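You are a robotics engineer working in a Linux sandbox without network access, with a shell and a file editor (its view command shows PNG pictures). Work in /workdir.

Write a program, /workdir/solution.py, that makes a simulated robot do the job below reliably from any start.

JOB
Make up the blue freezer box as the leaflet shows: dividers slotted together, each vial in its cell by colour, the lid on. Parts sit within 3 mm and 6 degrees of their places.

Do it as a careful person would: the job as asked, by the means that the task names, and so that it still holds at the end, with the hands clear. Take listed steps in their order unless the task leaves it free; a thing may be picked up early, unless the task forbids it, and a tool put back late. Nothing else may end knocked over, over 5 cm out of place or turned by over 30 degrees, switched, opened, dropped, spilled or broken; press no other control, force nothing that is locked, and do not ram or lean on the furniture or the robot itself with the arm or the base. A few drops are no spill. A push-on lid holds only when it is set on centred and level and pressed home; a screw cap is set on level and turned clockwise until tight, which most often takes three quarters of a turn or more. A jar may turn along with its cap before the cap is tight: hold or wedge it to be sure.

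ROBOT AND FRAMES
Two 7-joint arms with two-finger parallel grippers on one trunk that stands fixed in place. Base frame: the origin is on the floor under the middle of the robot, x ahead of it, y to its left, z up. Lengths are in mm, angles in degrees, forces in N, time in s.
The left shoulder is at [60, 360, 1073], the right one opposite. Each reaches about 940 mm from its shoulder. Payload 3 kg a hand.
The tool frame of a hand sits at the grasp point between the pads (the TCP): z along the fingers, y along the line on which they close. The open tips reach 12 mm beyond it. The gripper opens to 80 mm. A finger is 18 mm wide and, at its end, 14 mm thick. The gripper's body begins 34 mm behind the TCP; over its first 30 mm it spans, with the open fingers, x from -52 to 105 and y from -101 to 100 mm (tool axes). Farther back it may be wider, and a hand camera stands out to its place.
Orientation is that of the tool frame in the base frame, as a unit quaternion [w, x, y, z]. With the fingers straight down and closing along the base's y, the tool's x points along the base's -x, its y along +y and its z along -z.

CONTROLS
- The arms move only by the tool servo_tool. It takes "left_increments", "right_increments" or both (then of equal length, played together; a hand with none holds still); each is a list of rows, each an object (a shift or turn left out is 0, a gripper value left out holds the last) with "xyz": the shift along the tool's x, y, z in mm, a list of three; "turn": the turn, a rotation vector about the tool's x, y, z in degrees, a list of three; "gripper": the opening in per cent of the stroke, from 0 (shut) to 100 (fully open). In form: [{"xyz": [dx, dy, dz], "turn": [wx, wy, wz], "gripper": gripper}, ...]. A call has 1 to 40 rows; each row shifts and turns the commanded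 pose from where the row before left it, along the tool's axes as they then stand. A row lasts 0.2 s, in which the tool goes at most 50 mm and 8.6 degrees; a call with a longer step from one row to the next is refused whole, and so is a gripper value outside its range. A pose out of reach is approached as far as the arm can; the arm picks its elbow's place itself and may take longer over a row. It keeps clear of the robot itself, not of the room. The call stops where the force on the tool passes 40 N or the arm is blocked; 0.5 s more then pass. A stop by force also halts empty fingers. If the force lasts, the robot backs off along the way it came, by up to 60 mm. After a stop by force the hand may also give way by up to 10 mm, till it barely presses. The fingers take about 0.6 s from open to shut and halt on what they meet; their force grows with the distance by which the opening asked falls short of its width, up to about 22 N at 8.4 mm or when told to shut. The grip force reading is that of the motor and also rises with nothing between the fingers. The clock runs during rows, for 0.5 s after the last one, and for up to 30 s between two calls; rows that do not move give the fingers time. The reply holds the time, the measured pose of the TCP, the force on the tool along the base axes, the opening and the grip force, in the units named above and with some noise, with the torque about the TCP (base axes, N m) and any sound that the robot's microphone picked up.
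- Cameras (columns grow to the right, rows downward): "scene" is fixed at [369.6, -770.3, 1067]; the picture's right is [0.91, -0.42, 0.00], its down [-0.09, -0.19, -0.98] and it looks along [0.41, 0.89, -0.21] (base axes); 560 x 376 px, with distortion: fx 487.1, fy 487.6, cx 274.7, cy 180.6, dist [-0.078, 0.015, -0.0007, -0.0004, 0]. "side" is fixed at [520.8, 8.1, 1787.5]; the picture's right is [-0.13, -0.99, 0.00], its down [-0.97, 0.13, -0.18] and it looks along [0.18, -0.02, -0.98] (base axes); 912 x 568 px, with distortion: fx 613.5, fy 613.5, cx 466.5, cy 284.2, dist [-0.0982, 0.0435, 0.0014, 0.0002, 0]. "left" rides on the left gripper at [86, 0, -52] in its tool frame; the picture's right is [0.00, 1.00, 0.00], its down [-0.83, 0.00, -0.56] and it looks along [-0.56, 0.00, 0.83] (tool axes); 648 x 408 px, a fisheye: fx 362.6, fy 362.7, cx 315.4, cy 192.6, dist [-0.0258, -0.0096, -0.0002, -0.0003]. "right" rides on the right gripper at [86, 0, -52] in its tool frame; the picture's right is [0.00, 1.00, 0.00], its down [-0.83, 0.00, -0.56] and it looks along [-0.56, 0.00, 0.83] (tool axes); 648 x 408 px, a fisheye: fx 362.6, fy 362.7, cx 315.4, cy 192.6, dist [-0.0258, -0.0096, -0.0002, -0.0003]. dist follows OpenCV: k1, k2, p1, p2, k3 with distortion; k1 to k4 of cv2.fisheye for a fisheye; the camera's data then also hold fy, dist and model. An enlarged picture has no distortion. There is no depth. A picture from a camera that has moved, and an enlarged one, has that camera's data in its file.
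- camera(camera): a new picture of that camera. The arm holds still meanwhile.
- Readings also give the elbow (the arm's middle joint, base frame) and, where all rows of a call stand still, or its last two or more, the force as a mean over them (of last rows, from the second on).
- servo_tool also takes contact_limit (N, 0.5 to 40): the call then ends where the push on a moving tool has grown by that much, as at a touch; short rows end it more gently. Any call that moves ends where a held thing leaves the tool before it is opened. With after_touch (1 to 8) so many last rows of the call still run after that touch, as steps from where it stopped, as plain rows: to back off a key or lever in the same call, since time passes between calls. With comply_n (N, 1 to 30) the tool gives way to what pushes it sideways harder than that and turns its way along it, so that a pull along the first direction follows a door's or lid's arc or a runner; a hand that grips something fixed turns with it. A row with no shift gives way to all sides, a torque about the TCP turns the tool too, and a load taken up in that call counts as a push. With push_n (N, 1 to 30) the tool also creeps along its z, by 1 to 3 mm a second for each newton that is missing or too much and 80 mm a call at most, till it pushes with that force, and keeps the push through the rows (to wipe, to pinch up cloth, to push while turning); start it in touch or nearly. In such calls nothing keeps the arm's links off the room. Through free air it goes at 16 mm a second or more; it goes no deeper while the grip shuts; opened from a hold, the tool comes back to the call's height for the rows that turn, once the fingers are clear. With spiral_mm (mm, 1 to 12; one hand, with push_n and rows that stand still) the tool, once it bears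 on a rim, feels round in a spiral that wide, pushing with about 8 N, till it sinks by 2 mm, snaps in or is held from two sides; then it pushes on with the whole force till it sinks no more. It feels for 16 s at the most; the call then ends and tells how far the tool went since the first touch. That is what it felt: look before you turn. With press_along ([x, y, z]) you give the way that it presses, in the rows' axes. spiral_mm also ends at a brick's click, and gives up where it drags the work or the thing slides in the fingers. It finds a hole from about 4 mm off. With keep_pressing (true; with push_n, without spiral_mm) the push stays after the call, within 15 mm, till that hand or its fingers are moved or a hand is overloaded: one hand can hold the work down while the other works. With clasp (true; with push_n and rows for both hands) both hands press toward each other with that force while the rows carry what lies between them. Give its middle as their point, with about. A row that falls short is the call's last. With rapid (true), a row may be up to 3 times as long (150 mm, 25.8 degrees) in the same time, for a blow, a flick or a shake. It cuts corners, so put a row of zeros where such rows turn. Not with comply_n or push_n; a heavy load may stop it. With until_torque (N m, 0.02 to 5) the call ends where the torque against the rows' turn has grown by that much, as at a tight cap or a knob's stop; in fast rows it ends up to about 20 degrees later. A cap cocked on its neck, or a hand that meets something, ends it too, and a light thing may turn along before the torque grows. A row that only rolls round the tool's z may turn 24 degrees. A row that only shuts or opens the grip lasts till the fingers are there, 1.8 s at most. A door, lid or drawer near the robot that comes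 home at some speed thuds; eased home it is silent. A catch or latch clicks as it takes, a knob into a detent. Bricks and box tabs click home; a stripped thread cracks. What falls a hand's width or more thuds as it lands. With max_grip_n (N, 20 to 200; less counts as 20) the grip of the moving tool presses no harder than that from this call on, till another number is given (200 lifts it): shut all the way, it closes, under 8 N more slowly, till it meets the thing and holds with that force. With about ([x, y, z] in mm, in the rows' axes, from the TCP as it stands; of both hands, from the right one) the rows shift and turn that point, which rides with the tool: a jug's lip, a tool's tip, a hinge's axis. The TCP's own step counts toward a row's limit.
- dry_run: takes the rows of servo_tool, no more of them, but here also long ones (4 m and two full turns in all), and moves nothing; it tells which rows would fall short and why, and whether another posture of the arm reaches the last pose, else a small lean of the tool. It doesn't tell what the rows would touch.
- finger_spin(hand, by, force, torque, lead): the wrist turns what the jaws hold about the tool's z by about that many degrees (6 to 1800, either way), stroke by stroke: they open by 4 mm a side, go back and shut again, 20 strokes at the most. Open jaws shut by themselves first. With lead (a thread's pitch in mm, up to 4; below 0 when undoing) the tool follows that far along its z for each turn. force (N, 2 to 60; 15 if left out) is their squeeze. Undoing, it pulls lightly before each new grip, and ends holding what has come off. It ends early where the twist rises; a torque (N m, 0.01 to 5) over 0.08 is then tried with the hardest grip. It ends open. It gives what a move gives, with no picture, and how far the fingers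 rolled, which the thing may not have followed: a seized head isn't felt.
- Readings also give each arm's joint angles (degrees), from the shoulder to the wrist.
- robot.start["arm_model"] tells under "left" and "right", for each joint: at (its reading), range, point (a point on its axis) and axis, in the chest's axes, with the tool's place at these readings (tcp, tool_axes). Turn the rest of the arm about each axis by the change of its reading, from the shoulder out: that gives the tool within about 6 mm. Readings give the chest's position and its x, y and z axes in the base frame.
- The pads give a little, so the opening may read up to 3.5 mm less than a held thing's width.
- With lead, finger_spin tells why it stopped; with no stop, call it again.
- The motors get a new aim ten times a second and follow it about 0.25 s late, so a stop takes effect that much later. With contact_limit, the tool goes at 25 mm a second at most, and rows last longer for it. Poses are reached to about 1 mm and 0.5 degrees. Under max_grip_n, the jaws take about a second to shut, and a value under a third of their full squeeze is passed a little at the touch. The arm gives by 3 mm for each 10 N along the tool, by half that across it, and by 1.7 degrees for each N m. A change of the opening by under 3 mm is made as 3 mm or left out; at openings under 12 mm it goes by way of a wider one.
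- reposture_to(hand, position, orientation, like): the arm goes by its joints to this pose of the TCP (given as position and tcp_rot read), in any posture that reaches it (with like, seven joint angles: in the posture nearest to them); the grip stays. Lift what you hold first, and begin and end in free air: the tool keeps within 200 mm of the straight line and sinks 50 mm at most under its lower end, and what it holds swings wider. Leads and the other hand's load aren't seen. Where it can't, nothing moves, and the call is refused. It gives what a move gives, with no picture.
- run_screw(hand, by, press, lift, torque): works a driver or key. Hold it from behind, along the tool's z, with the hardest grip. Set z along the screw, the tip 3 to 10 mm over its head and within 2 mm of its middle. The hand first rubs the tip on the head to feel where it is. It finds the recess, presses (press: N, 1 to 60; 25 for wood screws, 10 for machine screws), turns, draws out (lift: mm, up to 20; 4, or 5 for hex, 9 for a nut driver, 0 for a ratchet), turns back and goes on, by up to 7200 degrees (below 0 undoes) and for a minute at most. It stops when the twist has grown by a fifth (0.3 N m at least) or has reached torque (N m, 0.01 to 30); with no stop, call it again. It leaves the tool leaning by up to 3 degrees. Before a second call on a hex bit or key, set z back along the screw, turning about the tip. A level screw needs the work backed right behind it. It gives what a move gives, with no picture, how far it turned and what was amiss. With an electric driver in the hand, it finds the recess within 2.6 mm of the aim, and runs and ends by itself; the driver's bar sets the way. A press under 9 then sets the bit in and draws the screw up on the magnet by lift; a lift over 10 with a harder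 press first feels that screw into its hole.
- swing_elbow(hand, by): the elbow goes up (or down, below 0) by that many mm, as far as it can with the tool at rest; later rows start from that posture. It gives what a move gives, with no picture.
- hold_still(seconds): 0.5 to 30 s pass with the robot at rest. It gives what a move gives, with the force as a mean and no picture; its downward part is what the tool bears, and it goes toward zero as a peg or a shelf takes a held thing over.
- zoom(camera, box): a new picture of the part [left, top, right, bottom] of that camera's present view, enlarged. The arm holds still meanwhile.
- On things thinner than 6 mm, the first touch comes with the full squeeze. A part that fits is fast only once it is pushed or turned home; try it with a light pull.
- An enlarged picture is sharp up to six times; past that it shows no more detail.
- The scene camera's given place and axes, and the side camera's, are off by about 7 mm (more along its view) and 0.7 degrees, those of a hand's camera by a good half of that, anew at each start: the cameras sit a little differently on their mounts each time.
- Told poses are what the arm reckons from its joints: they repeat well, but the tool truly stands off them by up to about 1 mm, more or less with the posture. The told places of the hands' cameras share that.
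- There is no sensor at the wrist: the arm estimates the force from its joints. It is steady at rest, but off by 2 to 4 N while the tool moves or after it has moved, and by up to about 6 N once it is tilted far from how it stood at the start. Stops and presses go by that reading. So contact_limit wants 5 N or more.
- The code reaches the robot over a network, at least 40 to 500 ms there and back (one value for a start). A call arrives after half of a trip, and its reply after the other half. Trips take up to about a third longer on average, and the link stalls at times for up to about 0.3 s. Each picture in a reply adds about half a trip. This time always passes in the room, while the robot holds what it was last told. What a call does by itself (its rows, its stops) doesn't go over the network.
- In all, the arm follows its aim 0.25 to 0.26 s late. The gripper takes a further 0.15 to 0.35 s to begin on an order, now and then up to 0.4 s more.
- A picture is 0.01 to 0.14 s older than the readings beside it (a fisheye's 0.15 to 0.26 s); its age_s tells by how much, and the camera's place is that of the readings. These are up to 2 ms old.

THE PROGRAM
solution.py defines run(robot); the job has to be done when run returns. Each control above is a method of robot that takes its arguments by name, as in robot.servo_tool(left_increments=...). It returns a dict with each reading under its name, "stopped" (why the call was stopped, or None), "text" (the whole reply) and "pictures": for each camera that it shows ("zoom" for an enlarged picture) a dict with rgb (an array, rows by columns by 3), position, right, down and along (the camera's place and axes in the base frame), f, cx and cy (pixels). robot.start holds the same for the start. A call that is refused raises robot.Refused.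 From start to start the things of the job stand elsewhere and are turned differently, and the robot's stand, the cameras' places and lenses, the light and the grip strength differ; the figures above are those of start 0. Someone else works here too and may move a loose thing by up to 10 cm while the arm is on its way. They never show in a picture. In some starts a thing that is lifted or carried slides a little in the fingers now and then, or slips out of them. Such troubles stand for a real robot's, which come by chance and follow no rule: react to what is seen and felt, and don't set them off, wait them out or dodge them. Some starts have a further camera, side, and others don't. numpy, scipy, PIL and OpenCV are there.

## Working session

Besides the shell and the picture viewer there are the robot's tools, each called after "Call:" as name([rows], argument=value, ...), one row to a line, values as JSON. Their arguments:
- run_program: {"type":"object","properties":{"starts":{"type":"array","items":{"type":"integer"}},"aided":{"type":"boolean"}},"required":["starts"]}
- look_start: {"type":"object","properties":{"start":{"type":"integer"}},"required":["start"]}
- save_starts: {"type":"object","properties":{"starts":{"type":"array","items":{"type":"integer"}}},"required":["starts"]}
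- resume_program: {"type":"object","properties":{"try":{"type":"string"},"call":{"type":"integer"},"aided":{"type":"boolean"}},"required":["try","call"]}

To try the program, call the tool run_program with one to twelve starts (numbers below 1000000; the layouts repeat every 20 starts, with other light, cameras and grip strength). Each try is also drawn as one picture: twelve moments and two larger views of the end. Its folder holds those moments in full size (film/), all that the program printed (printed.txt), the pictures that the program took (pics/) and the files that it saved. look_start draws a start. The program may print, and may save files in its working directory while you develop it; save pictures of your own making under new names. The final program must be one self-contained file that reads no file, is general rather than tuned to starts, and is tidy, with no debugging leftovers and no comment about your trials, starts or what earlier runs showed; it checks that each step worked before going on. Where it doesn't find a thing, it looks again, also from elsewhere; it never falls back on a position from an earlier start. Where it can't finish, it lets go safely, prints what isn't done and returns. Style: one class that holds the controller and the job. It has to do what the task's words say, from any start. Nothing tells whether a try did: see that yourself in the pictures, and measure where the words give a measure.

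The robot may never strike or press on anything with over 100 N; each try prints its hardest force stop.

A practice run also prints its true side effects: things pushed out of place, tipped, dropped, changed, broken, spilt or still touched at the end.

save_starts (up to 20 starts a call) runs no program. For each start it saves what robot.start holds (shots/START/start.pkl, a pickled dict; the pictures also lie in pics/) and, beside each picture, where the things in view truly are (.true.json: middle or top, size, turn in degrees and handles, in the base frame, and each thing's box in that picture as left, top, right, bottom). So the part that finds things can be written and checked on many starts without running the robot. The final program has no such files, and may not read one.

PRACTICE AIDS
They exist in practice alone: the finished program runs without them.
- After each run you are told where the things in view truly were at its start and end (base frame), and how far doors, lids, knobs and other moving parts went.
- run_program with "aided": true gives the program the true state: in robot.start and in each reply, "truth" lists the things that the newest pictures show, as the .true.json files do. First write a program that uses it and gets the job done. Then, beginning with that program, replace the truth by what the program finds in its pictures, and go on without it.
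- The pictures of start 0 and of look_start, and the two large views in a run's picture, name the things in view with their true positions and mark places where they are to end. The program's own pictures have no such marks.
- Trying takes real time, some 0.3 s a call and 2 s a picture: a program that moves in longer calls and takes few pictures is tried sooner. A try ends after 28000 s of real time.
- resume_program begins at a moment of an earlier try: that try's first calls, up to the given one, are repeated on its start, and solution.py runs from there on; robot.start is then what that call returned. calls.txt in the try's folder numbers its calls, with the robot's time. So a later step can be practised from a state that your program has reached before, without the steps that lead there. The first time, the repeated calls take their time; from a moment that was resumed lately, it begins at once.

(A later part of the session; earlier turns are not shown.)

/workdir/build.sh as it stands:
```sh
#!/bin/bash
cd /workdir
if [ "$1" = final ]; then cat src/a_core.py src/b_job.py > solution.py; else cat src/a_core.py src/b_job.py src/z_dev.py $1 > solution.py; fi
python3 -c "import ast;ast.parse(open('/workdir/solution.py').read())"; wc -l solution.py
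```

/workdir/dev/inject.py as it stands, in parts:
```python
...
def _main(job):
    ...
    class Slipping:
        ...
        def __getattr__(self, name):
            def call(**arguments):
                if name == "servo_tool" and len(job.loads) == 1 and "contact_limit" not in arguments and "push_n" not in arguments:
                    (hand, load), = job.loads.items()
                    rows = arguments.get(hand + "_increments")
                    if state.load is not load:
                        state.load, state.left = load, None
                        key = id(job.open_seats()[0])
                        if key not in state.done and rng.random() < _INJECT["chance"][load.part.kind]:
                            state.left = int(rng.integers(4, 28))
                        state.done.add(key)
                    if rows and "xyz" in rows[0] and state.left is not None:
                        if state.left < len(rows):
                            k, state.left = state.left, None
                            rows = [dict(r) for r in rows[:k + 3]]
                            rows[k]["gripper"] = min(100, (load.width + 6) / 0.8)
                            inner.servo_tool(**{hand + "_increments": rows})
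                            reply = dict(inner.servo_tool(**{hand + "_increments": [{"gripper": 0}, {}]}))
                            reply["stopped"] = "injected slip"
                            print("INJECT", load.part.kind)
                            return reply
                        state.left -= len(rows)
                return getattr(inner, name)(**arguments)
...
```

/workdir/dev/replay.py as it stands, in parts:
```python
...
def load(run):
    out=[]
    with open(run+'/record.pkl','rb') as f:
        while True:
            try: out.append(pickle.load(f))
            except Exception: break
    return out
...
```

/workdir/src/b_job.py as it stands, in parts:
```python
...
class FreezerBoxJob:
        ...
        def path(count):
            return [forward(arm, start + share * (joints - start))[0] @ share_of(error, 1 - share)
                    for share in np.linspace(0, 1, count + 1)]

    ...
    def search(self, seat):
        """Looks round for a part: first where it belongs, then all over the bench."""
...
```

Call:
run_program(starts=[23,63,3,24,38,52,53,55,56,57,59,80], aided=true)

```text
start 23: the program ran to its end; ended at 847 s after 593 calls; force stops 0; side effects: none; picture: runs/024_start23/film.png
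truly, at the start (base frame, mm): long divider middle [815.0, 204.0, 770.0], turned -74.0 degrees; long divider middle [852.0, 214.0, 770.0], turned -74.0 degrees; short divider middle [724.0, 224.0, 770.0], turned -74.0 degrees; short divider middle [748.0, 138.0, 770.0], turned -74.0 degrees; short divider middle [762.0, 235.0, 770.0], turned -74.0 degrees; short divider middle [787.0, 149.0, 770.0], turned -74.0 degrees; red vial middle [732.0, -220.0, 781.0], turned -90.0 degrees; yellow vial middle [732.0, -260.0, 781.0], turned -90.0 degrees; purple vial middle [732.0, -300.0, 781.0], turned -90.0 degrees; green vial middle [689.0, -350.0, 771.0], turned 121.0 degrees; purple vial middle [730.0, -180.0, 771.0], turned -129.0 degrees; red vial middle [770.0, -280.0, 781.0], turned -90.0 degrees; yellow vial middle [752.0, -374.0, 771.0], turned 96.0 degrees; box lid middle [850.0, -280.0, 783.0], turned -90.0 degrees; divider board middle [784.0, 195.0, 751.0], turned -74.0 degrees; freezer box middle [818.0, -50.0, 775.0], turned -90.0 degrees
truly, at the end (base frame, mm): long divider middle [830.0, -50.0, 782.0], turned -90.0 degrees; long divider middle [807.0, -50.0, 782.0], turned -90.0 degrees; short divider middle [818.0, -61.0, 782.0], turned 0.0 degrees; short divider middle [818.0, -39.0, 782.0], turned 0.0 degrees; short divider middle [818.0, -84.0, 782.0], turned 0.0 degrees; short divider middle [818.0, -17.0, 782.0], turned 0.0 degrees; red vial middle [796.0, -72.0, 793.0], turned -105.0 degrees; yellow vial middle [819.0, -95.0, 793.0], turned -127.0 degrees; purple vial middle [842.0, -73.0, 793.0], turned -125.0 degrees; green vial middle [819.0, -50.0, 793.0], turned 125.0 degrees; purple vial middle [797.0, -28.0, 793.0], turned 179.0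 degrees; red vial middle [841.0, -28.0, 793.0], turned -66.0 degrees; yellow vial middle [820.0, -6.0, 793.0], turned 80.0 degrees; box lid middle [819.0, -51.0, 811.0], turned -90.0 degrees
The freezer box is made up.
real 1518 cpu 72 sim 847.2

start 63: the program ran to its end; ended at 796 s after 612 calls; force stops 0; side effects: none; picture: runs/024_start63/film.png
truly, at the start (base frame, mm): long divider middle [815.0, 204.0, 770.0], turned -74.0 degrees; long divider middle [852.0, 214.0, 770.0], turned -74.0 degrees; short divider middle [724.0, 224.0, 770.0], turned -74.0 degrees; short divider middle [748.0, 138.0, 770.0], turned -74.0 degrees; short divider middle [762.0, 235.0, 770.0], turned -74.0 degrees; short divider middle [787.0, 149.0, 770.0], turned -74.0 degrees; red vial middle [732.0, -220.0, 781.0], turned -90.0 degrees; yellow vial middle [732.0, -260.0, 781.0], turned -90.0 degrees; purple vial middle [732.0, -300.0, 781.0], turned -90.0 degrees; green vial middle [689.0, -350.0, 771.0], turned 121.0 degrees; purple vial middle [730.0, -180.0, 771.0], turned -129.0 degrees; red vial middle [770.0, -280.0, 781.0], turned -90.0 degrees; yellow vial middle [752.0, -374.0, 771.0], turned 96.0 degrees; box lid middle [850.0, -280.0, 783.0], turned -90.0 degrees; vial board middle [798.0, -280.0, 755.0], turned -90.0 degrees
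truly, at the end (base frame, mm): long divider middle [830.0, -50.0, 782.0], turned -90.0 degrees; long divider middle [807.0, -50.0, 782.0], turned -90.0 degrees; short divider middle [819.0, -61.0, 782.0], turned 0.0 degrees; short divider middle [819.0, -39.0, 782.0], turned 0.0 degrees; short divider middle [818.0, -84.0, 782.0], turned 0.0 degrees; short divider middle [819.0, -17.0, 782.0], turned 0.0 degrees; red vial middle [795.0, -72.0, 793.0], turned -97.0 degrees; yellow vial middle [819.0, -95.0, 793.0], turned -118.0 degrees; purple vial middle [841.0, -73.0, 793.0], turned -127.0 degrees; green vial middle [819.0, -50.0, 793.0], turned 123.0 degrees; purple vial middle [796.0, -28.0, 793.0], turned 170.0 degrees; red vial middle [842.0, -29.0, 793.0], turned -72.0 degrees; yellow vial middle [819.0, -5.0, 793.0], turned 75.0 degrees; box lid middle [819.0, -51.0, 811.0], turned -90.0 degrees
The freezer box is made up.
real 1522 cpu 74 sim 796.3

start 3: the program ran to its end; ended at 898 s after 656 calls; force stops 0; side effects: none; picture: runs/024_start3/film.png
truly, at the start (base frame, mm): long divider middle [815.0, 204.0, 770.0], turned -74.0 degrees; long divider middle [852.0, 214.0, 770.0], turned -74.0 degrees; short divider middle [724.0, 225.0, 770.0], turned -74.0 degrees; short divider middle [748.0, 138.0, 770.0], turned -74.0 degrees; short divider middle [762.0, 236.0, 770.0], turned -74.0 degrees; short divider middle [787.0, 149.0, 770.0], turned -74.0 degrees; red vial middle [732.0, -220.0, 781.0], turned -90.0 degrees; yellow vial middle [732.0, -260.0, 781.0], turned -90.0 degrees; purple vial middle [732.0, -300.0, 781.0], turned -90.0 degrees; green vial middle [689.0, -350.0, 771.0], turned 121.0 degrees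; purple vial middle [730.0, -180.0, 771.0], turned -129.0 degrees; red vial middle [770.0, -280.0, 781.0], turned -90.0 degrees; yellow vial middle [752.0, -374.0, 771.0], turned 96.0 degrees; box lid middle [850.0, -280.0, 783.0], turned -90.0 degrees; divider board middle [784.0, 195.0, 751.0], turned -74.0 degrees; freezer box middle [818.0, -50.0, 775.0], turned -90.0 degrees
truly, at the end (base frame, mm): long divider middle [830.0, -50.0, 782.0], turned -90.0 degrees; long divider middle [807.0, -50.0, 782.0], turned -90.0 degrees; short divider middle [819.0, -61.0, 782.0], turned 0.0 degrees; short divider middle [819.0, -39.0, 782.0], turned 0.0 degrees; short divider middle [819.0, -84.0, 782.0], turned 0.0 degrees; short divider middle [818.0, -17.0, 782.0], turned 0.0 degrees; red vial middle [797.0, -72.0, 793.0], turned -95.0 degrees; yellow vial middle [820.0, -95.0, 793.0], turned -120.0 degrees; purple vial middle [842.0, -73.0, 793.0], turned -120.0 degrees; green vial middle [818.0, -50.0, 793.0], turned 127.0 degrees; purple vial middle [796.0, -28.0, 793.0], turned -178.0 degrees; red vial middle [841.0, -29.0, 793.0], turned -70.0 degrees; yellow vial middle [820.0, -5.0, 793.0], turned 88.0 degrees; box lid middle [819.0, -51.0, 811.0], turned -90.0 degrees
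Trying again: the long divider slipped from the fingers.
Trying again: the lid slipped from the fingers.
The freezer box is made up.
real 1689 cpu 85 sim 897.9

start 24: the program ran to its end; ended at 817 s after 569 calls; force stops 0; side effects: none; picture: runs/024_start24/film.png
truly, at the start (base frame, mm): long divider middle [681.0, 352.0, 770.0], turned -76.0 degrees; long divider middle [717.0, 361.0, 770.0], turned -76.0 degrees; short divider middle [590.0, 376.0, 770.0], turned -76.0 degrees; short divider middle [612.0, 289.0, 770.0], turned -76.0 degrees; short divider middle [629.0, 386.0, 770.0], turned -76.0 degrees; short divider middle [651.0, 298.0, 770.0], turned -76.0 degrees; red vial middle [607.0, -28.0, 771.0], turned 126.0 degrees; yellow vial middle [582.0, -110.0, 781.0], turned -90.0 degrees; purple vial middle [582.0, -150.0, 781.0], turned -90.0 degrees; green vial middle [517.0, -186.0, 748.0], turned 89.0 degrees; purple vial middle [620.0, -90.0, 781.0], turned -90.0 degrees; red vial middle [620.0, -130.0, 781.0], turned -90.0 degrees; yellow vial middle [620.0, -170.0, 781.0], turned -90.0 degrees; box lid middle [685.0, -114.0, 783.0], turned -90.0 degrees; freezer box middle [668.0, 100.0, 775.0], turned -90.0 degrees; divider board middle [650.0, 344.0, 751.0], turned -76.0 degrees
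truly, at the end (base frame, mm): long divider middle [680.0, 101.0, 782.0], turned -90.0 degrees; long divider middle [658.0, 101.0, 782.0], turned -90.0 degrees; short divider middle [669.0, 112.0, 782.0], turned 0.0 degrees; short divider middle [669.0, 89.0, 782.0], turned 0.0 degrees; short divider middle [669.0, 67.0, 782.0], turned 0.0 degrees; short divider middle [669.0, 134.0, 782.0], turned 180.0 degrees; red vial middle [691.0, 123.0, 793.0], turned 144.0 degrees; yellow vial middle [669.0, 145.0, 793.0], turned -88.0 degrees; purple vial middle [691.0, 78.0, 793.0], turned -22.0 degrees; green vial middle [668.0, 101.0, 793.0], turned -32.0 degrees; purple vial middle [646.0, 122.0, 793.0], turned -85.0 degrees; red vial middle [647.0, 78.0, 793.0], turned -36.0 degrees; yellow vial middle [669.0, 56.0, 793.0], turned -107.0 degrees; box lid middle [669.0, 101.0, 811.0], turned -90.0 degrees; divider board middle [650.0, 344.0, 751.0], turned -76.0 degrees
Trying again: the short divider slipped from the fingers.
The freezer box is made up.
real 1431 cpu 71 sim 816.7

start 38: the program ran to its end; ended at 716 s after 539 calls; force stops 0; side effects: none; picture: runs/024_start38/film.png
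truly, at the start (base frame, mm): long divider middle [832.0, 296.0, 770.0], turned -62.0 degrees; long divider middle [865.0, 313.0, 770.0], turned -62.0 degrees; short divider middle [738.0, 297.0, 770.0], turned -62.0 degrees; short divider middle [780.0, 218.0, 770.0], turned -62.0 degrees; short divider middle [774.0, 316.0, 770.0], turned -62.0 degrees; short divider middle [816.0, 236.0, 770.0], turned -62.0 degrees; red vial middle [732.0, -120.0, 781.0], turned -90.0 degrees; yellow vial middle [732.0, -160.0, 781.0], turned -90.0 degrees; purple vial middle [732.0, -200.0, 781.0], turned -90.0 degrees; green vial middle [688.0, -222.0, 771.0], turned 8.0 degrees; purple vial middle [770.0, -140.0, 781.0], turned -90.0 degrees; red vial middle [770.0, -180.0, 781.0], turned -90.0 degrees; yellow vial middle [770.0, -220.0, 781.0], turned -90.0 degrees; box lid middle [861.0, -162.0, 783.0], turned -81.0 degrees; divider board middle [803.0, 281.0, 751.0], turned -62.0 degrees; freezer box middle [818.0, 50.0, 775.0], turned -90.0 degrees
truly, at the end (base frame, mm): long divider middle [830.0, 50.0, 782.0], turned -90.0 degrees; long divider middle [807.0, 50.0, 782.0], turned -90.0 degrees; short divider middle [819.0, 39.0, 782.0], turned 0.0 degrees; short divider middle [818.0, 61.0, 782.0], turned 0.0 degrees; short divider middle [819.0, 17.0, 782.0], turned 0.0 degrees; short divider middle [818.0, 84.0, 782.0], turned 0.0 degrees; red vial middle [840.0, 72.0, 793.0], turned -62.0 degrees; yellow vial middle [819.0, 95.0, 793.0], turned -53.0 degrees; purple vial middle [841.0, 28.0, 793.0], turned -118.0 degrees; green vial middle [819.0, 51.0, 793.0], turned 50.0 degrees; purple vial middle [797.0, 72.0, 793.0], turned -58.0 degrees; red vial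 middle [797.0, 28.0, 793.0], turned -96.0 degrees; yellow vial middle [820.0, 5.0, 793.0], turned -109.0 degrees; box lid middle [819.0, 50.0, 811.0], turned -90.0 degrees
The freezer box is made up.
real 1318 cpu 58 sim 716.3

start 52: the program ran to its end; ended at 753 s after 534 calls; force stops 0; side effects: none; picture: runs/024_start52/film.png
truly, at the start (base frame, mm): long divider middle [780.0, 385.0, 770.0], turned -90.0 degrees; long divider middle [818.0, 385.0, 770.0], turned -90.0 degrees; short divider middle [698.0, 430.0, 770.0], turned -90.0 degrees; short divider middle [698.0, 340.0, 770.0], turned -90.0 degrees; short divider middle [738.0, 430.0, 770.0], turned -90.0 degrees; short divider middle [738.0, 340.0, 770.0], turned -90.0 degrees; red vial middle [682.0, -20.0, 781.0], turned -90.0 degrees; yellow vial middle [682.0, -60.0, 781.0], turned -90.0 degrees; purple vial middle [682.0, -100.0, 781.0], turned -90.0 degrees; green vial middle [682.0, -140.0, 781.0], turned -90.0 degrees; purple vial middle [744.0, 23.0, 771.0], turned -131.0 degrees; red vial middle [720.0, -80.0, 781.0], turned -90.0 degrees; yellow vial middle [720.0, -120.0, 781.0], turned -90.0 degrees; box lid middle [800.0, -80.0, 783.0], turned -90.0 degrees; divider board middle [748.0, 385.0, 751.0], turned -90.0 degrees; freezer box middle [768.0, 150.0, 775.0], turned -90.0 degrees
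truly, at the end (base frame, mm): long divider middle [780.0, 151.0, 782.0], turned 90.0 degrees; long divider middle [758.0, 151.0, 782.0], turned 90.0 degrees; short divider middle [768.0, 139.0, 782.0], turned -180.0 degrees; short divider middle [769.0, 117.0, 782.0], turned 0.0 degrees; short divider middle [769.0, 162.0, 782.0], turned -180.0 degrees; short divider middle [769.0, 185.0, 782.0], turned 0.0 degrees; red vial middle [791.0, 173.0, 793.0], turned -56.0 degrees; yellow vial middle [769.0, 196.0, 793.0], turned -84.0 degrees; purple vial middle [747.0, 173.0, 793.0], turned -58.0 degrees; green vial middle [769.0, 151.0, 793.0], turned -121.0 degrees; purple vial middle [791.0, 128.0, 793.0], turned -133.0 degrees; red vial middle [746.0, 128.0, 793.0], turned -52.0 degrees; yellow vial middle [769.0, 107.0, 793.0], turned -35.0 degrees; box lid middle [769.0, 152.0, 811.0], turned -90.0 degrees
The freezer box is made up.
real 1341 cpu 53 sim 752.8

start 53: the program ran to its end; ended at 707 s after 546 calls; force stops 0; side effects: none; picture: runs/024_start53/film.png
truly, at the start (base frame, mm): long divider middle [699.0, 234.0, 770.0], turned -82.0 degrees; long divider middle [736.0, 239.0, 770.0], turned -82.0 degrees; short divider middle [611.0, 267.0, 770.0], turned -82.0 degrees; short divider middle [623.0, 178.0, 770.0], turned -82.0 degrees; short divider middle [651.0, 273.0, 770.0], turned -82.0 degrees; short divider middle [663.0, 183.0, 770.0], turned -82.0 degrees; red vial middle [588.0, -129.0, 771.0], turned -111.0 degrees; yellow vial middle [582.0, -210.0, 781.0], turned -90.0 degrees; purple vial middle [582.0, -250.0, 781.0], turned -90.0 degrees; green vial middle [516.0, -273.0, 748.0], turned -91.0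 degrees; purple vial middle [633.0, -129.0, 771.0], turned -114.0 degrees; red vial middle [620.0, -230.0, 781.0], turned -90.0 degrees; yellow vial middle [644.0, -328.0, 771.0], turned 108.0 degrees; box lid middle [716.0, -242.0, 783.0], turned -161.0 degrees; divider board middle [667.0, 229.0, 751.0], turned -82.0 degrees; vial board middle [648.0, -230.0, 755.0], turned -90.0 degrees
truly, at the end (base frame, mm): long divider middle [680.0, 0.0, 782.0], turned -90.0 degrees; long divider middle [658.0, 0.0, 782.0], turned -90.0 degrees; short divider middle [668.0, -34.0, 782.0], turned 0.0 degrees; short divider middle [669.0, -11.0, 782.0], turned 0.0 degrees; short divider middle [669.0, 33.0, 782.0], turned 0.0 degrees; short divider middle [669.0, 11.0, 782.0], turned 0.0 degrees; red vial middle [691.0, 22.0, 793.0], turned -99.0 degrees; yellow vial middle [669.0, 44.0, 793.0], turned -73.0 degrees; purple vial middle [646.0, 23.0, 793.0], turned -16.0 degrees; green vial middle [668.0, 0.0, 793.0], turned 100.0 degrees; purple vial middle [691.0, -22.0, 793.0], turned -100.0 degrees; red vial middle [647.0, -23.0, 793.0], turned -10.0 degrees; yellow vial middle [669.0, -44.0, 793.0], turned 138.0 degrees; box lid middle [669.0, -1.0, 811.0], turned -90.0 degrees; vial board middle [648.0, -230.0, 755.0], turned -90.0 degrees; divider board middle [667.0, 229.0, 751.0], turned -82.0 degrees
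Trying again: the short divider slipped from the fingers.
The freezer box is made up.
real 1299 cpu 61 sim 707.2

start 55: the program ran to its end; ended at 758 s after 526 calls; force stops 0; side effects: none; picture: runs/024_start55/film.png
truly, at the start (base frame, mm): long divider middle [680.0, 285.0, 770.0], turned -90.0 degrees; long divider middle [718.0, 285.0, 770.0], turned -90.0 degrees; short divider middle [598.0, 330.0, 770.0], turned -90.0 degrees; short divider middle [598.0, 240.0, 770.0], turned -90.0 degrees; short divider middle [638.0, 330.0, 770.0], turned -90.0 degrees; short divider middle [638.0, 240.0, 770.0], turned -90.0 degrees; red vial middle [582.0, -120.0, 781.0], turned -90.0 degrees; yellow vial middle [582.0, -160.0, 781.0], turned -90.0 degrees; purple vial middle [582.0, -200.0, 781.0], turned -90.0 degrees; green vial middle [582.0, -240.0, 781.0], turned -90.0 degrees; purple vial middle [622.0, -85.0, 771.0], turned -76.0 degrees; red vial middle [620.0, -180.0, 781.0], turned -90.0 degrees; yellow vial middle [535.0, -217.0, 771.0], turned -76.0 degrees; box lid middle [700.0, -180.0, 783.0], turned -90.0 degrees; divider board middle [648.0, 285.0, 751.0], turned -90.0 degrees; vial board middle [648.0, -180.0, 755.0], turned -90.0 degrees
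truly, at the end (base frame, mm): long divider middle [680.0, 50.0, 782.0], turned -90.0 degrees; long divider middle [657.0, 50.0, 782.0], turned -89.0 degrees; short divider middle [669.0, 17.0, 782.0], turned 0.0 degrees; short divider middle [668.0, 39.0, 782.0], turned 0.0 degrees; short divider middle [668.0, 84.0, 782.0], turned 0.0 degrees; short divider middle [668.0, 62.0, 782.0], turned 1.0 degrees; red vial middle [690.0, 73.0, 793.0], turned -72.0 degrees; yellow vial middle [669.0, 96.0, 793.0], turned -80.0 degrees; purple vial middle [646.0, 72.0, 793.0], turned -106.0 degrees; green vial middle [669.0, 50.0, 793.0], turned -49.0 degrees; purple vial middle [690.0, 28.0, 793.0], turned -76.0 degrees; red vial middle [646.0, 28.0, 793.0], turned -114.0 degrees; yellow vial middle [669.0, 5.0, 793.0], turned -59.0 degrees; box lid middle [669.0, 50.0, 811.0], turned -89.0 degrees; divider board middle [648.0, 285.0, 751.0], turned -90.0 degrees; vial board middle [648.0, -180.0, 755.0], turned -90.0 degrees
The freezer box is made up.
real 1356 cpu 51 sim 757.4

start 56: the program ran to its end; ended at 849 s after 555 calls; force stops 0; side effects: none; picture: runs/024_start56/film.png
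truly, at the start (base frame, mm): long divider middle [614.0, 302.0, 770.0], turned -86.0 degrees; long divider middle [652.0, 305.0, 770.0], turned -86.0 degrees; short divider middle [529.0, 342.0, 770.0], turned -86.0 degrees; short divider middle [535.0, 252.0, 770.0], turned -86.0 degrees; short divider middle [569.0, 344.0, 770.0], turned -86.0 degrees; short divider middle [575.0, 255.0, 770.0], turned -86.0 degrees; red vial middle [534.0, -87.0, 771.0], turned 112.0 degrees; yellow vial middle [542.0, -162.0, 781.0], turned -72.0 degrees; purple vial middle [555.0, -200.0, 781.0], turned -72.0 degrees; green vial middle [541.0, -248.0, 781.0], turned 107.0 degrees; purple vial middle [572.0, -131.0, 781.0], turned -72.0 degrees; red vial middle [585.0, -169.0, 781.0], turned -72.0 degrees; yellow vial middle [597.0, -207.0, 781.0], turned -72.0 degrees; box lid middle [661.0, -144.0, 783.0], turned -72.0 degrees; vial board middle [611.0, -160.0, 755.0], turned -72.0 degrees; divider board middle [582.0, 300.0, 751.0], turned -86.0 degrees
truly, at the end (base frame, mm): long divider middle [630.0, 50.0, 782.0], turned -90.0 degrees; long divider middle [608.0, 51.0, 782.0], turned -90.0 degrees; short divider middle [619.0, 17.0, 782.0], turned 0.0 degrees; short divider middle [619.0, 39.0, 782.0], turned 0.0 degrees; short divider middle [619.0, 84.0, 782.0], turned 0.0 degrees; short divider middle [619.0, 62.0, 782.0], turned 0.0 degrees; red vial middle [642.0, 72.0, 793.0], turned 122.0 degrees; yellow vial middle [618.0, 94.0, 793.0], turned -53.0 degrees; purple vial middle [596.0, 74.0, 793.0], turned 5.0 degrees; green vial middle [618.0, 51.0, 793.0], turned 100.0 degrees; purple vial middle [642.0, 28.0, 793.0], turned -24.0 degrees; red vial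 middle [596.0, 28.0, 793.0], turned 2.0 degrees; yellow vial middle [619.0, 6.0, 793.0], turned -11.0 degrees; box lid middle [619.0, 51.0, 811.0], turned -90.0 degrees; divider board middle [582.0, 300.0, 751.0], turned -86.0 degrees; vial board middle [611.0, -160.0, 755.0], turned -72.0 degrees
The freezer box is made up.
real 1489 cpu 53 sim 848.6

start 57: the program ran to its end; ended at 741 s after 537 calls; force stops 0; side effects: none; picture: runs/024_start57/film.png
truly, at the start (base frame, mm): long divider middle [718.0, 347.0, 770.0], turned -76.0 degrees; long divider middle [755.0, 356.0, 770.0], turned -76.0 degrees; short divider middle [627.0, 370.0, 770.0], turned -76.0 degrees; short divider middle [649.0, 283.0, 770.0], turned -76.0 degrees; short divider middle [666.0, 380.0, 770.0], turned -76.0 degrees; short divider middle [688.0, 293.0, 770.0], turned -76.0 degrees; red vial middle [643.0, -26.0, 771.0], turned 166.0 degrees; yellow vial middle [632.0, -110.0, 781.0], turned -90.0 degrees; purple vial middle [632.0, -150.0, 781.0], turned -90.0 degrees; green vial middle [632.0, -190.0, 781.0], turned -90.0 degrees; purple vial middle [670.0, -90.0, 781.0], turned -90.0 degrees; red vial middle [670.0, -130.0, 781.0], turned -90.0 degrees; yellow vial middle [564.0, -179.0, 748.0], turned -101.0 degrees; box lid middle [750.0, -130.0, 783.0], turned -90.0 degrees; vial board middle [698.0, -130.0, 755.0], turned -90.0 degrees; divider board middle [687.0, 339.0, 751.0], turned -76.0 degrees
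truly, at the end (base frame, mm): long divider middle [729.0, 100.0, 782.0], turned -90.0 degrees; long divider middle [707.0, 100.0, 782.0], turned -90.0 degrees; short divider middle [718.0, 66.0, 782.0], turned 1.0 degrees; short divider middle [718.0, 88.0, 782.0], turned 0.0 degrees; short divider middle [717.0, 134.0, 782.0], turned 0.0 degrees; short divider middle [718.0, 111.0, 782.0], turned 0.0 degrees; red vial middle [740.0, 122.0, 793.0], turned -177.0 degrees; yellow vial middle [718.0, 144.0, 793.0], turned -99.0 degrees; purple vial middle [741.0, 78.0, 793.0], turned -26.0 degrees; green vial middle [718.0, 100.0, 793.0], turned -43.0 degrees; purple vial middle [695.0, 121.0, 793.0], turned -48.0 degrees; red vial middle [695.0, 78.0, 793.0], turned -112.0 degrees; yellow vial middle [718.0, 56.0, 793.0], turned 72.0 degrees; box lid middle [718.0, 99.0, 811.0], turned -90.0 degrees; divider board middle [687.0, 339.0, 751.0], turned -76.0 degrees
The freezer box is made up.
real 1365 cpu 56 sim 740.8

start 59: the program ran to its end; ended at 701 s after 545 calls; force stops 0; side effects: none; picture: runs/024_start59/film.png
truly, at the start (base frame, mm): long divider middle [716.0, 337.0, 770.0], turned -77.0 degrees; long divider middle [753.0, 346.0, 770.0], turned -77.0 degrees; short divider middle [626.0, 362.0, 770.0], turned -77.0 degrees; short divider middle [646.0, 275.0, 770.0], turned -77.0 degrees; short divider middle [664.0, 371.0, 770.0], turned -77.0 degrees; short divider middle [685.0, 284.0, 770.0], turned -77.0 degrees; red vial middle [637.0, -36.0, 781.0], turned -94.0 degrees; yellow vial middle [635.0, -76.0, 781.0], turned -94.0 degrees; purple vial middle [632.0, -116.0, 781.0], turned -94.0 degrees;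 green vial middle [666.0, -219.0, 748.0], turned -4.0 degrees; purple vial middle [674.0, -58.0, 781.0], turned -94.0 degrees; red vial middle [671.0, -98.0, 781.0], turned -94.0 degrees; yellow vial middle [608.0, -151.0, 781.0], turned 157.0 degrees; box lid middle [763.0, -78.0, 783.0], turned -111.0 degrees; vial board middle [699.0, -100.0, 755.0], turned -94.0 degrees; divider board middle [685.0, 330.0, 751.0], turned -77.0 degrees
truly, at the end (base frame, mm): long divider middle [729.0, 101.0, 782.0], turned -90.0 degrees; long divider middle [707.0, 101.0, 782.0], turned -90.0 degrees; short divider middle [718.0, 67.0, 782.0], turned 0.0 degrees; short divider middle [718.0, 90.0, 782.0], turned 0.0 degrees; short divider middle [718.0, 135.0, 782.0], turned 0.0 degrees; short divider middle [719.0, 112.0, 782.0], turned 0.0 degrees; red vial middle [741.0, 123.0, 793.0], turned -60.0 degrees; yellow vial middle [719.0, 56.0, 793.0], turned -41.0 degrees; purple vial middle [741.0, 79.0, 793.0], turned -26.0 degrees; green vial middle [718.0, 101.0, 793.0], turned 79.0 degrees; purple vial middle [695.0, 123.0, 793.0], turned -43.0 degrees; red vial middle [696.0, 79.0, 793.0], turned -61.0 degrees; yellow vial middle [718.0, 146.0, 793.0], turned 177.0 degrees; box lid middle [718.0, 101.0, 811.0], turned -90.0 degrees; divider board middle [684.0, 330.0, 751.0], turned -77.0 degrees
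The freezer box is made up.
real 1309 cpu 56 sim 700.5

start 80: the program ran to its end; ended at 688 s after 534 calls; force stops 0; side effects: none; picture: runs/024_start80/film.png
truly, at the start (base frame, mm): long divider middle [762.0, 241.0, 770.0], turned -94.0 degrees; long divider middle [800.0, 238.0, 770.0], turned -94.0 degrees; short divider middle [683.0, 291.0, 770.0], turned -94.0 degrees; short divider middle [678.0, 201.0, 770.0], turned -94.0 degrees; short divider middle [723.0, 289.0, 770.0], turned -94.0 degrees; short divider middle [717.0, 199.0, 770.0], turned -94.0 degrees; red vial middle [687.0, -164.0, 781.0], turned -88.0 degrees; yellow vial middle [689.0, -204.0, 781.0], turned -88.0 degrees; purple vial middle [690.0, -244.0, 781.0], turned -88.0 degrees; green vial middle [648.0, -262.0, 771.0], turned 117.0 degrees; purple vial middle [726.0, -182.0, 781.0], turned -88.0 degrees; red vial middle [727.0, -222.0, 781.0], turned -88.0 degrees; yellow vial middle [729.0, -262.0, 781.0], turned -88.0 degrees; box lid middle [807.0, -220.0, 783.0], turned -88.0 degrees; divider board middle [730.0, 243.0, 751.0], turned -94.0 degrees; freezer box middle [768.0, 0.0, 775.0], turned -90.0 degrees
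truly, at the end (base frame, mm): long divider middle [780.0, 0.0, 782.0], turned -90.0 degrees; long divider middle [757.0, 0.0, 782.0], turned -90.0 degrees; short divider middle [768.0, -34.0, 782.0], turned 0.0 degrees; short divider middle [769.0, -12.0, 782.0], turned 0.0 degrees; short divider middle [769.0, 33.0, 782.0], turned 0.0 degrees; short divider middle [769.0, 11.0, 782.0], turned 0.0 degrees; red vial middle [791.0, 21.0, 793.0], turned -72.0 degrees; yellow vial middle [768.0, 45.0, 793.0], turned -71.0 degrees; purple vial middle [746.0, 23.0, 793.0], turned -12.0 degrees; green vial middle [769.0, -1.0, 793.0], turned 108.0 degrees; purple vial middle [791.0, -22.0, 793.0], turned -109.0 degrees; red vial middle [747.0, -23.0, 793.0], turned -98.0 degrees; yellow vial middle [769.0, -45.0, 793.0], turned -13.0 degrees; box lid middle [769.0, -1.0, 811.0], turned -90.0 degrees
The freezer box is made up.
real 1268 cpu 52 sim 688.1
```

```bash
cd /workdir; for r in runs/024_*; do echo -n "$r: "; grep -h "contact_limit" $r/log.txt | grep -v "} *$" | sed -E 's/ *\[([0-9]+)\].*\[([0-9.]+), (-?[0-9.]+), ([0-9.]+)\] w ([0-9.]+).*limit.: ([0-9]+)\}(.*)/\1:z\4,w\5/' | tr '\n' ' '; echo; done; for r in 3 24 53; do grep -B3 "Trying" runs/024_start$r/log.txt | cut -c1-200; done
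```

```text
runs/024_start23: 
runs/024_start24: 128:z830.6,w1.6 223:z833.3,w1.6 275:z776.2,w74.8 
runs/024_start3: 130:z754.6,w50.4 
runs/024_start38: 
runs/024_start52: 
runs/024_start53: 252:z829.3,w1.5 
runs/024_start55: 
runs/024_start56: 164:z830.0,w1.4 200:z829.9,w1.4 237:z829.9,w1.4 273:z831.7,w1.4 277:z829.9,w1.4 290:z829.7,w1.4 
runs/024_start57: 165:z828.6,w1.6 234:z829.1,w1.6 270:z829.0,w1.6 
runs/024_start59: 
runs/024_start63: 159:z830.1,w2.0 
runs/024_start80: 232:z831.3,w1.7 
   [104] t=167.4 repos left [429.9, 413.8, 1070.7] w 13.4 F [-1.3, -1.3, -1.4]  
   [105] t=170.5 servo left [430.2, 413.7, 1070.7] w 13.4 F [-1.1, -1.3, -1.5]  
   [106] t=173.6 servo right [712.3, 6.0, 889.2] w 0.0 F [-0.7, -0.6, -0.1]  stopped in row 14 (right hand): the held thing left the tool; the commanded pose is now the measured one
Trying again: the long divider slipped from the fingers.
--
   [602] t=826.7 servo right [849.0, -279.8, 816.8] w 43.4 F [-0.8, 0.6, 0.0]  
   [603] t=828.5 servo right [848.6, -279.8, 846.2] w 43.4 F [-0.5, 0.6, -1.3]  
   [604] t=829.8 servo right [848.8, -279.7, 922.4] w 33.3 F [-1.0, -0.5, 0.1]  stopped in row 4 (right hand): the held thing left the tool; the commanded pose is now the measured one
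Trying again: the lid slipped from the fingers.
   [180] t=259.6 servo left [651.1, 297.7, 790.2] w 1.6 F [0.0, -0.1, -0.4]  
   [181] t=261.4 servo left [651.1, 297.7, 821.0] w 1.6 F [-0.7, 1.6, -2.2]  
   [182] t=263.2 servo left [650.7, 298.6, 880.6] w 0.0 F [0.6, 0.0, -1.7]  stopped in row 4 (left hand): the held thing left the tool; the commanded pose is now the measured one
Trying again: the short divider slipped from the fingers.
   [142] t=194.2 servo left [623.1, 177.8, 789.3] w 1.5 F [0.6, 0.0, -0.1]  
   [143] t=195.8 servo left [623.5, 178.1, 820.1] w 1.5 F [-0.1, 0.6, 0.1]  
   [144] t=197.2 servo left [624.2, 178.4, 879.9] w 0.0 F [-0.3, 1.6, 0.3]  stopped in row 4 (left hand): the held thing left the tool; the commanded pose is now the measured one
Trying again: the short divider slipped from the fingers.
```

```bash
cd /workdir; cat > dev/t46.py <<'EOF'
import sys,glob,pickle,numpy as np
sys.path.insert(0,'/workdir/dev')
from replay import load
for run in sorted(sum((glob.glob(a) for a in sys.argv[1:]),[])):
    try: rec=load(run)
    except Exception: continue
    log=open(run+'/log.txt').read()
    if 'INJECT' in log: continue
    seen={}; out=[]; box=None; rd=None
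    for i,(n,a,r) in enumerate(rec):
        if 'left_position' in r: rd=r
        for t in r.get('truth') or []:
            c=np.array(t['centre'],float)
            if t['name']=='freezer box': box=c
            k=seen.setdefault(t['name'],[])
            if any(np.linalg.norm(c-p)<6 for p in k): continue
            k.append(c)
            if i>95 and c[2]<800 and (box is None or np.abs(c-box)[:2].max()>60 or 'box'in t['name'] and 'lid' not in t['name'] or 'board' in t['name']):
                out.append(f"{i}:{t['name']}{c.astype(int).tolist()}t{t.get('tilt')}")
    if out: print(run[5:],'slips',log.count('slipped'),' '.join(out)[:330])
EOF
python3 dev/t46.py 'runs/01[4-9]_*' 'runs/02[14]_*'; grep -c "not where" runs/0*/log.txt | grep -v ":0"
```

```text
014_start10 slips 0 102:long divider[860, 407, 797]t2 222:short divider[737, 441, 799]t0 259:short divider[777, 445, 799]t1
014_start18 slips 0 546:short divider[705, 195, 776]t60
014_start3 slips 1 676:box lid[835, -282, 783]t0
014_start4 slips 0 245:short divider[627, 386, 799]t1 351:green vial[517, -186, 778]t89 632:purple vial[555, 51, 790]t3 633:purple vial[533, 62, 748]t89
015_start20 slips 0 133:long divider[851, 228, 741]t90 160:short divider[756, 136, 749]t93 187:red vial[736, -106, 753]t80
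015_start21 slips 0 135:long divider[621, 190, 756]t85 162:short divider[582, 148, 746]t101 216:purple vial[586, -38, 748]t89 242:box lid[757, -160, 775]t175
015_start22 slips 0 139:long divider[806, 250, 741]t90 163:short divider[681, 274, 799]t0 166:short divider[648, 260, 763]t90 244:box lid[757, -112, 783]t0
015_start25 slips 0 108:short divider[614, 198, 741]t90 132:long divider[717, 349, 799]t0 190:red vial[581, -9, 748]t89 190:purple vial[624, -4, 749]t88 191:red vial[565, -11, 748]t89 191:purple vial[621, -10, 748]t89 244:box lid[700, -109, 783]t0
015_start26 slips 0 104:short divider[585, 185, 799]t0 107:short divider[547, -50, 741]t90 134:long divider[706, 172, 759]t86 161:short divider[576, 90, 741]t90 189:red vial[710, -107, 748]t89 189:purple vial[611, -114, 772]t6 215:purple vial[656, -107, 748]t89 241:box lid[708, -234, 783]t0
015_start27 slips 0 136:long divider[780, 178, 763]t90 162:short divider[647, 217, 752]t85
015_start29 slips 0 106:yellow vial[720, -156, 748]t89 133:yellow vial[788, -154, 748]t89 134:yellow vial[849, -144, 748]t89
015_start31 slips 1 104:short divider[734, 204, 760]t1 128:long divider[810, 368, 799]t1 143:short divider[763, 290, 762]t100 195:red vial[699, -7, 762]t67 198:red vial[752, -20, 748]t89
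015_start32 slips 0 118:short divider[733, 430, 799]t1 121:short divider[839, 280, 747]t72 147:red vial[585, 7, 749]t90 148:red vial[131, -319, 12]t85 173:yellow vial[907, 30, 748]t89 199:purple vial[755, 20, 755]t77 199:box lid[896, -136, 775]t172 200:box lid[884, -132, 773]t157
015_start34 slips 0 132:box lid[832, -164, 773]t158
015_start35 slips 0 106:short divider[602, 226, 782]t0 133:long divider[681, 157, 791]t25 158:long divider[653, 184, 759]t64 158:long divider[700, 166, 761]t90 158:short divider[619, 225, 759]t66 188:red vial[510, 25, 748]t89 188:purple vial[658, -47, 748]t89 189:red vial[176, 26, 70]t55 214:red vial[610, -165, 778]t89 240:box lid[696, -174, 783]t0
015_start37 slips 0 136:purple vial[750, 4, 748]t89 136:box lid[762, -104, 783]t0
017_start60 slips 0 288:short divider[724, 289, 799]t1
017_start65 slips 2 114:long divider[718, 350, 795]t2 183:short divider[645, 294, 799]t0 185:short divider[728, 225, 742]t90 230:short divider[610, 274, 763]t90 254:short divider[632, 383, 799]t1 288:short divider[608, 275, 793]t90 360:short divider[728, 225, 771]t90 413:red vial[596, -8, 778]t89 416:red vial[556, 99, 791]t91 417:red vial[556, 99, 
017_start66 slips 0 192:short divider[627, 190, 799]t0 302:red vial[643, -119, 783]t99 305:red vial[556, -1, 792]t90 306:red vial[557, -1, 749]t90 444:yellow vial[523, -251, 778]t89 514:red vial[556, -1, 778]t89
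017_start67 slips 0 143:short divider[686, 220, 799]t0 252:short divider[740, 138, 799]t0
017_start68 slips 0 270:short divider[724, 145, 799]t0
017_start69 slips 0 144:short divider[652, 124, 799]t0 399:green vial[567, -324, 778]t89
017_start71 slips 0 113:long divider[809, 368, 799]t1 216:short divider[683, 380, 799]t1 286:red vial[699, -9, 779]t89 289:red vial[657, 98, 794]t93 290:red vial[657, 98, 750]t93 435:yellow vial[731, -253, 779]t89 505:red vial[657, 97, 778]t89
017_start73 slips 0 383:green vial[517, -275, 779]t88
017_start74 slips 0 160:long divider[482, 799, 1]t90 160:long divider[431, 670, 24]t6 300:short divider[335, -613, 766]t15 301:short divider[323, -612, 42]t98 302:short divider[299, -640, 1]t90
017_start75 slips 0 154:freezer box[669, 50, 781]t7
017_start76 slips 0 177:short divider[575, 255, 799]t0
018_start61 slips 1 179:short divider[579, 239, 799]t1 249:short divider[275, 224, 684]t13 250:short divider[-119, 208, 1]t90 272:short divider[570, 329, 799]t0
018_start62 slips 0 358:green vial[597, -258, 778]t89
018_start63 slips 3 169:short divider[724, 225, 799]t1 245:short divider[762, 235, 799]t0 249:short divider[824, 377, 743]t89 272:short divider[787, 149, 799]t0 396:short divider[823, 377, 771]t90 400:short divider[554, 37, 528]t77 401:short divider[692, 573, 1]t90
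018_start64 slips 0 114:long divider[717, 361, 799]t1 345:green vial[517, -186, 778]t89
018_start70 slips 0 587:red vial[706, 151, 771]t0 635:box lid[709, 100, 773]t0
018_start74 slips 0 176:short divider[668, 184, 799]t0 343:green vial[653, -344, 778]t89
018_start77 slips 1 438:yellow vial[563, -180, 778]t89
018_start78 slips 0 113:long divider[866, 314, 799]t1 143:short divider[739, 297, 799]t0 208:short divider[781, 218, 799]t0
018_start79 slips 0 349:green vial[666, -219, 778]t89
018_start90 slips 0 518:box lid[707, 100, 773]t0
018_start98 slips 0 143:short divider[739, 297, 799]t0 190:short divider[781, 218, 799]t1
019_start11 slips 0 177:short divider[745, 303, 799]t0 442:yellow vial[731, -253, 778]t89 512:red vial[700, -9, 778]t89
019_start3 slips 0 210:short divider[723, 225, 799]t0 279:short divider[761, 235, 799]t1 416:short divider[785, 149, 799]t0
019_start31 slips 1 245:short divider[722, 362, 765]t95 269:short divider[722, 362, 790]t90 307:red vial[699, -9, 778]t89 310:red vial[658, 50, 794]t92 311:red vial[658, 50, 750]t92 455:yellow vial[731, -253, 779]t89 522:red vial[657, 49, 777]t89
019_start41 slips 1 214:short divider[530, 325, 799]t0 216:short divider[610, 240, 763]t90 240:short divider[569, 328, 799]t0 275:short divider[610, 240, 793]t90
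019_start63 slips 1 580:green vial[691, -387, 758]t105 581:green vial[633, -450, 748]t89 582:green vial[629, -456, 748]t89 605:green vial[628, -455, 778]t89
019_start65 slips 0 333:red vial[597, -7, 778]t89 336:red vial[555, 100, 793]t92 337:red vial[555, 100, 749]t92 554:red vial[555, 100, 778]t89
019_start77 slips 1 179:short divider[710, 290, 769]t81 180:short divider[708, 290, 763]t90 236:short divider[666, 380, 799]t0 269:short divider[708, 290, 793]t90 443:yellow vial[564, -180, 778]t89
019_start81 slips 0 260:short divider[569, 329, 799]t0
019_start83 slips 0 277:short divider[761, 235, 799]t1 312:short divider[787, 149, 799]t0
019_start86 slips 0 247:short divider[614, 280, 799]t1 281:red vial[644, -119, 783]t99 284:red vial[557, -1, 794]t91 285:red vial[557, 0, 749]t91 426:yellow vial[524, -250, 778]t89 502:red vial[558, 0, 779]t89
019_start95 slips 0 247:short divider[638, 331, 799]t0
021_start23 slips 1 135:long divider[850, 214, 799]t1 719:short divider[761, 235, 799]t2 800:short divider[787, 149, 799]t1
021_start24 slips 0 250:short divider[629, 386, 799]t1 365:green vial[517, -186, 779]t89
021_start30 slips 0 177:short divider[747, 351, 799]t3 523:box lid[702, 100, 773]t1
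021_start33 slips 0 117:long divider[736, 239, 799]t1 352:green vial[516, -273, 778]t89
021_start38 slips 0 248:short divider[816, 236, 799]t0
021_start39 slips 1 368:green vial[666, -219, 778]t89
021_start43 slips 0 177:long divider[850, 215, 791]t4 245:short divider[749, 138, 799]t0 285:short divider[763, 236, 799]t0
021_start48 slips 0 247:short divider[723, 144, 799]t0
021_start63 slips 0 177:long divider[851, 217, 788]t10 285:short divider[761, 235, 799]t1 323:short divider[786, 149, 799]t0
024_start23 slips 0 281:short divider[761, 235, 799]t2 316:short divider[786, 148, 799]t0
024_start24 slips 1 182:short divider[671, 303, 763]t90 277:short divider[670, 304, 793]t90 382:green vial[517, -186, 779]t89
024_start3 slips 2 106:long divider[730, 30, 745]t87 132:long divider[726, 31, 771]t90 312:short divider[761, 236, 799]t0 604:box lid[844, -277, 783]t0
024_start38 slips 0 211:short divider[772, 314, 799]t0 244:short divider[816, 236, 799]t1
024_start52 slips 0 242:short divider[738, 341, 799]t3
024_start53 slips 1 367:green vial[516, -272, 779]t89
024_start55 slips 0 143:short divider[598, 240, 799]t2
024_start56 slips 0 113:long divider[651, 305, 796]t2
024_start57 slips 0 417:yellow vial[564, -179, 778]t89
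024_start59 slips 0 214:short divider[625, 362, 799]t0 349:green vial[665, -219, 778]t89
024_start63 slips 0 284:short divider[762, 235, 799]t2
runs/014_start10/log.txt:3
runs/014_start3/log.txt:3
runs/014_start4/log.txt:2
runs/015_start32/log.txt:1
runs/017_start65/log.txt:1
runs/017_start74/log.txt:8
runs/017_start75/log.txt:1
runs/018_start79/log.txt:1
runs/019_start3/log.txt:1
```

```bash
cd /workdir; cat > dev/t47.py <<'EOF'
import glob,re,numpy as np
for f in sorted(glob.glob('runs/0*/log.txt')):
    L=open(f).read().split('\n')
    inj=any('INJECT' in l for l in L)
    for i,l in enumerate(L):
        if 'left the tool' in l:
            g=lambda s:(float(re.search(r't=([\d.]+)',s)[1]),np.array(eval(re.search(r'(left|right) (\[.*?\])',s)[2])),float(re.search(r' w ([\d.]+)',s)[1]))
            hand=re.search(r'servo (\w+)',l)[1]
            j=i-1
            while j>0 and not ('servo '+hand in L[j] and 'contact_limit' in L[j] and g(L[j])[2]>11.5): j-=1
            a,b=g(L[j]),g(l)
            print(f[5:-8],'inj' if inj else '',L[i+1][18:32],f"dt {b[0]-a[0]:.1f} dxy {np.linalg.norm((b[1]-a[1])[:2]):.0f} dz {(b[1]-a[1])[2]:.0f}")
EOF
python3 dev/t47.py
```

```text
014_start3  right hand was dt 5.1 dxy 0 dz 104
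015_start31  r RuntimeError dt 4.0 dxy 1 dz 78
016_start41 inj short divider  dt 7.9 dxy 153 dz 91
017_start65  short divider  dt 6.7 dxy 83 dz 90
017_start65  short divider  dt 6.9 dxy 154 dz 93
018_start61  short divider  dt 29.8 dxy 105 dz 181
018_start63  short divider  dt 9.3 dxy 18 dz 126
018_start63  short divider  dt 15.9 dxy 266 dz 206
018_start77  short divider  dt 7.6 dxy 0 dz 90
018_start95  short divider  dt 6.3 dxy 3 dz 90
019_start31  short divider  dt 5.8 dxy 55 dz 91
019_start41  short divider  dt 7.5 dxy 137 dz 94
019_start61  lid slipped fr dt 4.8 dxy 1 dz 35
019_start63  green vial sli dt 4.7 dxy 1 dz 110
019_start77  short divider  dt 5.3 dxy 36 dz 91
021_start23  short divider  dt 4.4 dxy 1 dz 89
021_start39  short divider  dt 4.4 dxy 0 dz 69
024_start24  short divider  dt 5.1 dxy 1 dz 90
024_start3  long divider s dt 14.9 dxy 7 dz -15
024_start3  lid slipped fr dt 5.0 dxy 0 dz 106
024_start53  short divider  dt 4.1 dxy 1 dz 90
```

```bash
cd /workdir; sed -i 's/"chance": {.*}}/"chance": {"long divider": 0.4, "short divider": 0.4, "vial": 0.15, "lid": 0.7}}/; s/rng.integers(4, 28)/rng.integers(7, 22)/' dev/inject.py; head -4 dev/inject.py; ./build.sh dev/inject.py
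```

```text
_INJECT = {"kinds": ("long divider", "short divider", "vial", "lid"), "chance": {"long divider": 0.4, "short divider": 0.4, "vial": 0.15, "lid": 0.7}}

2035 solution.py
```

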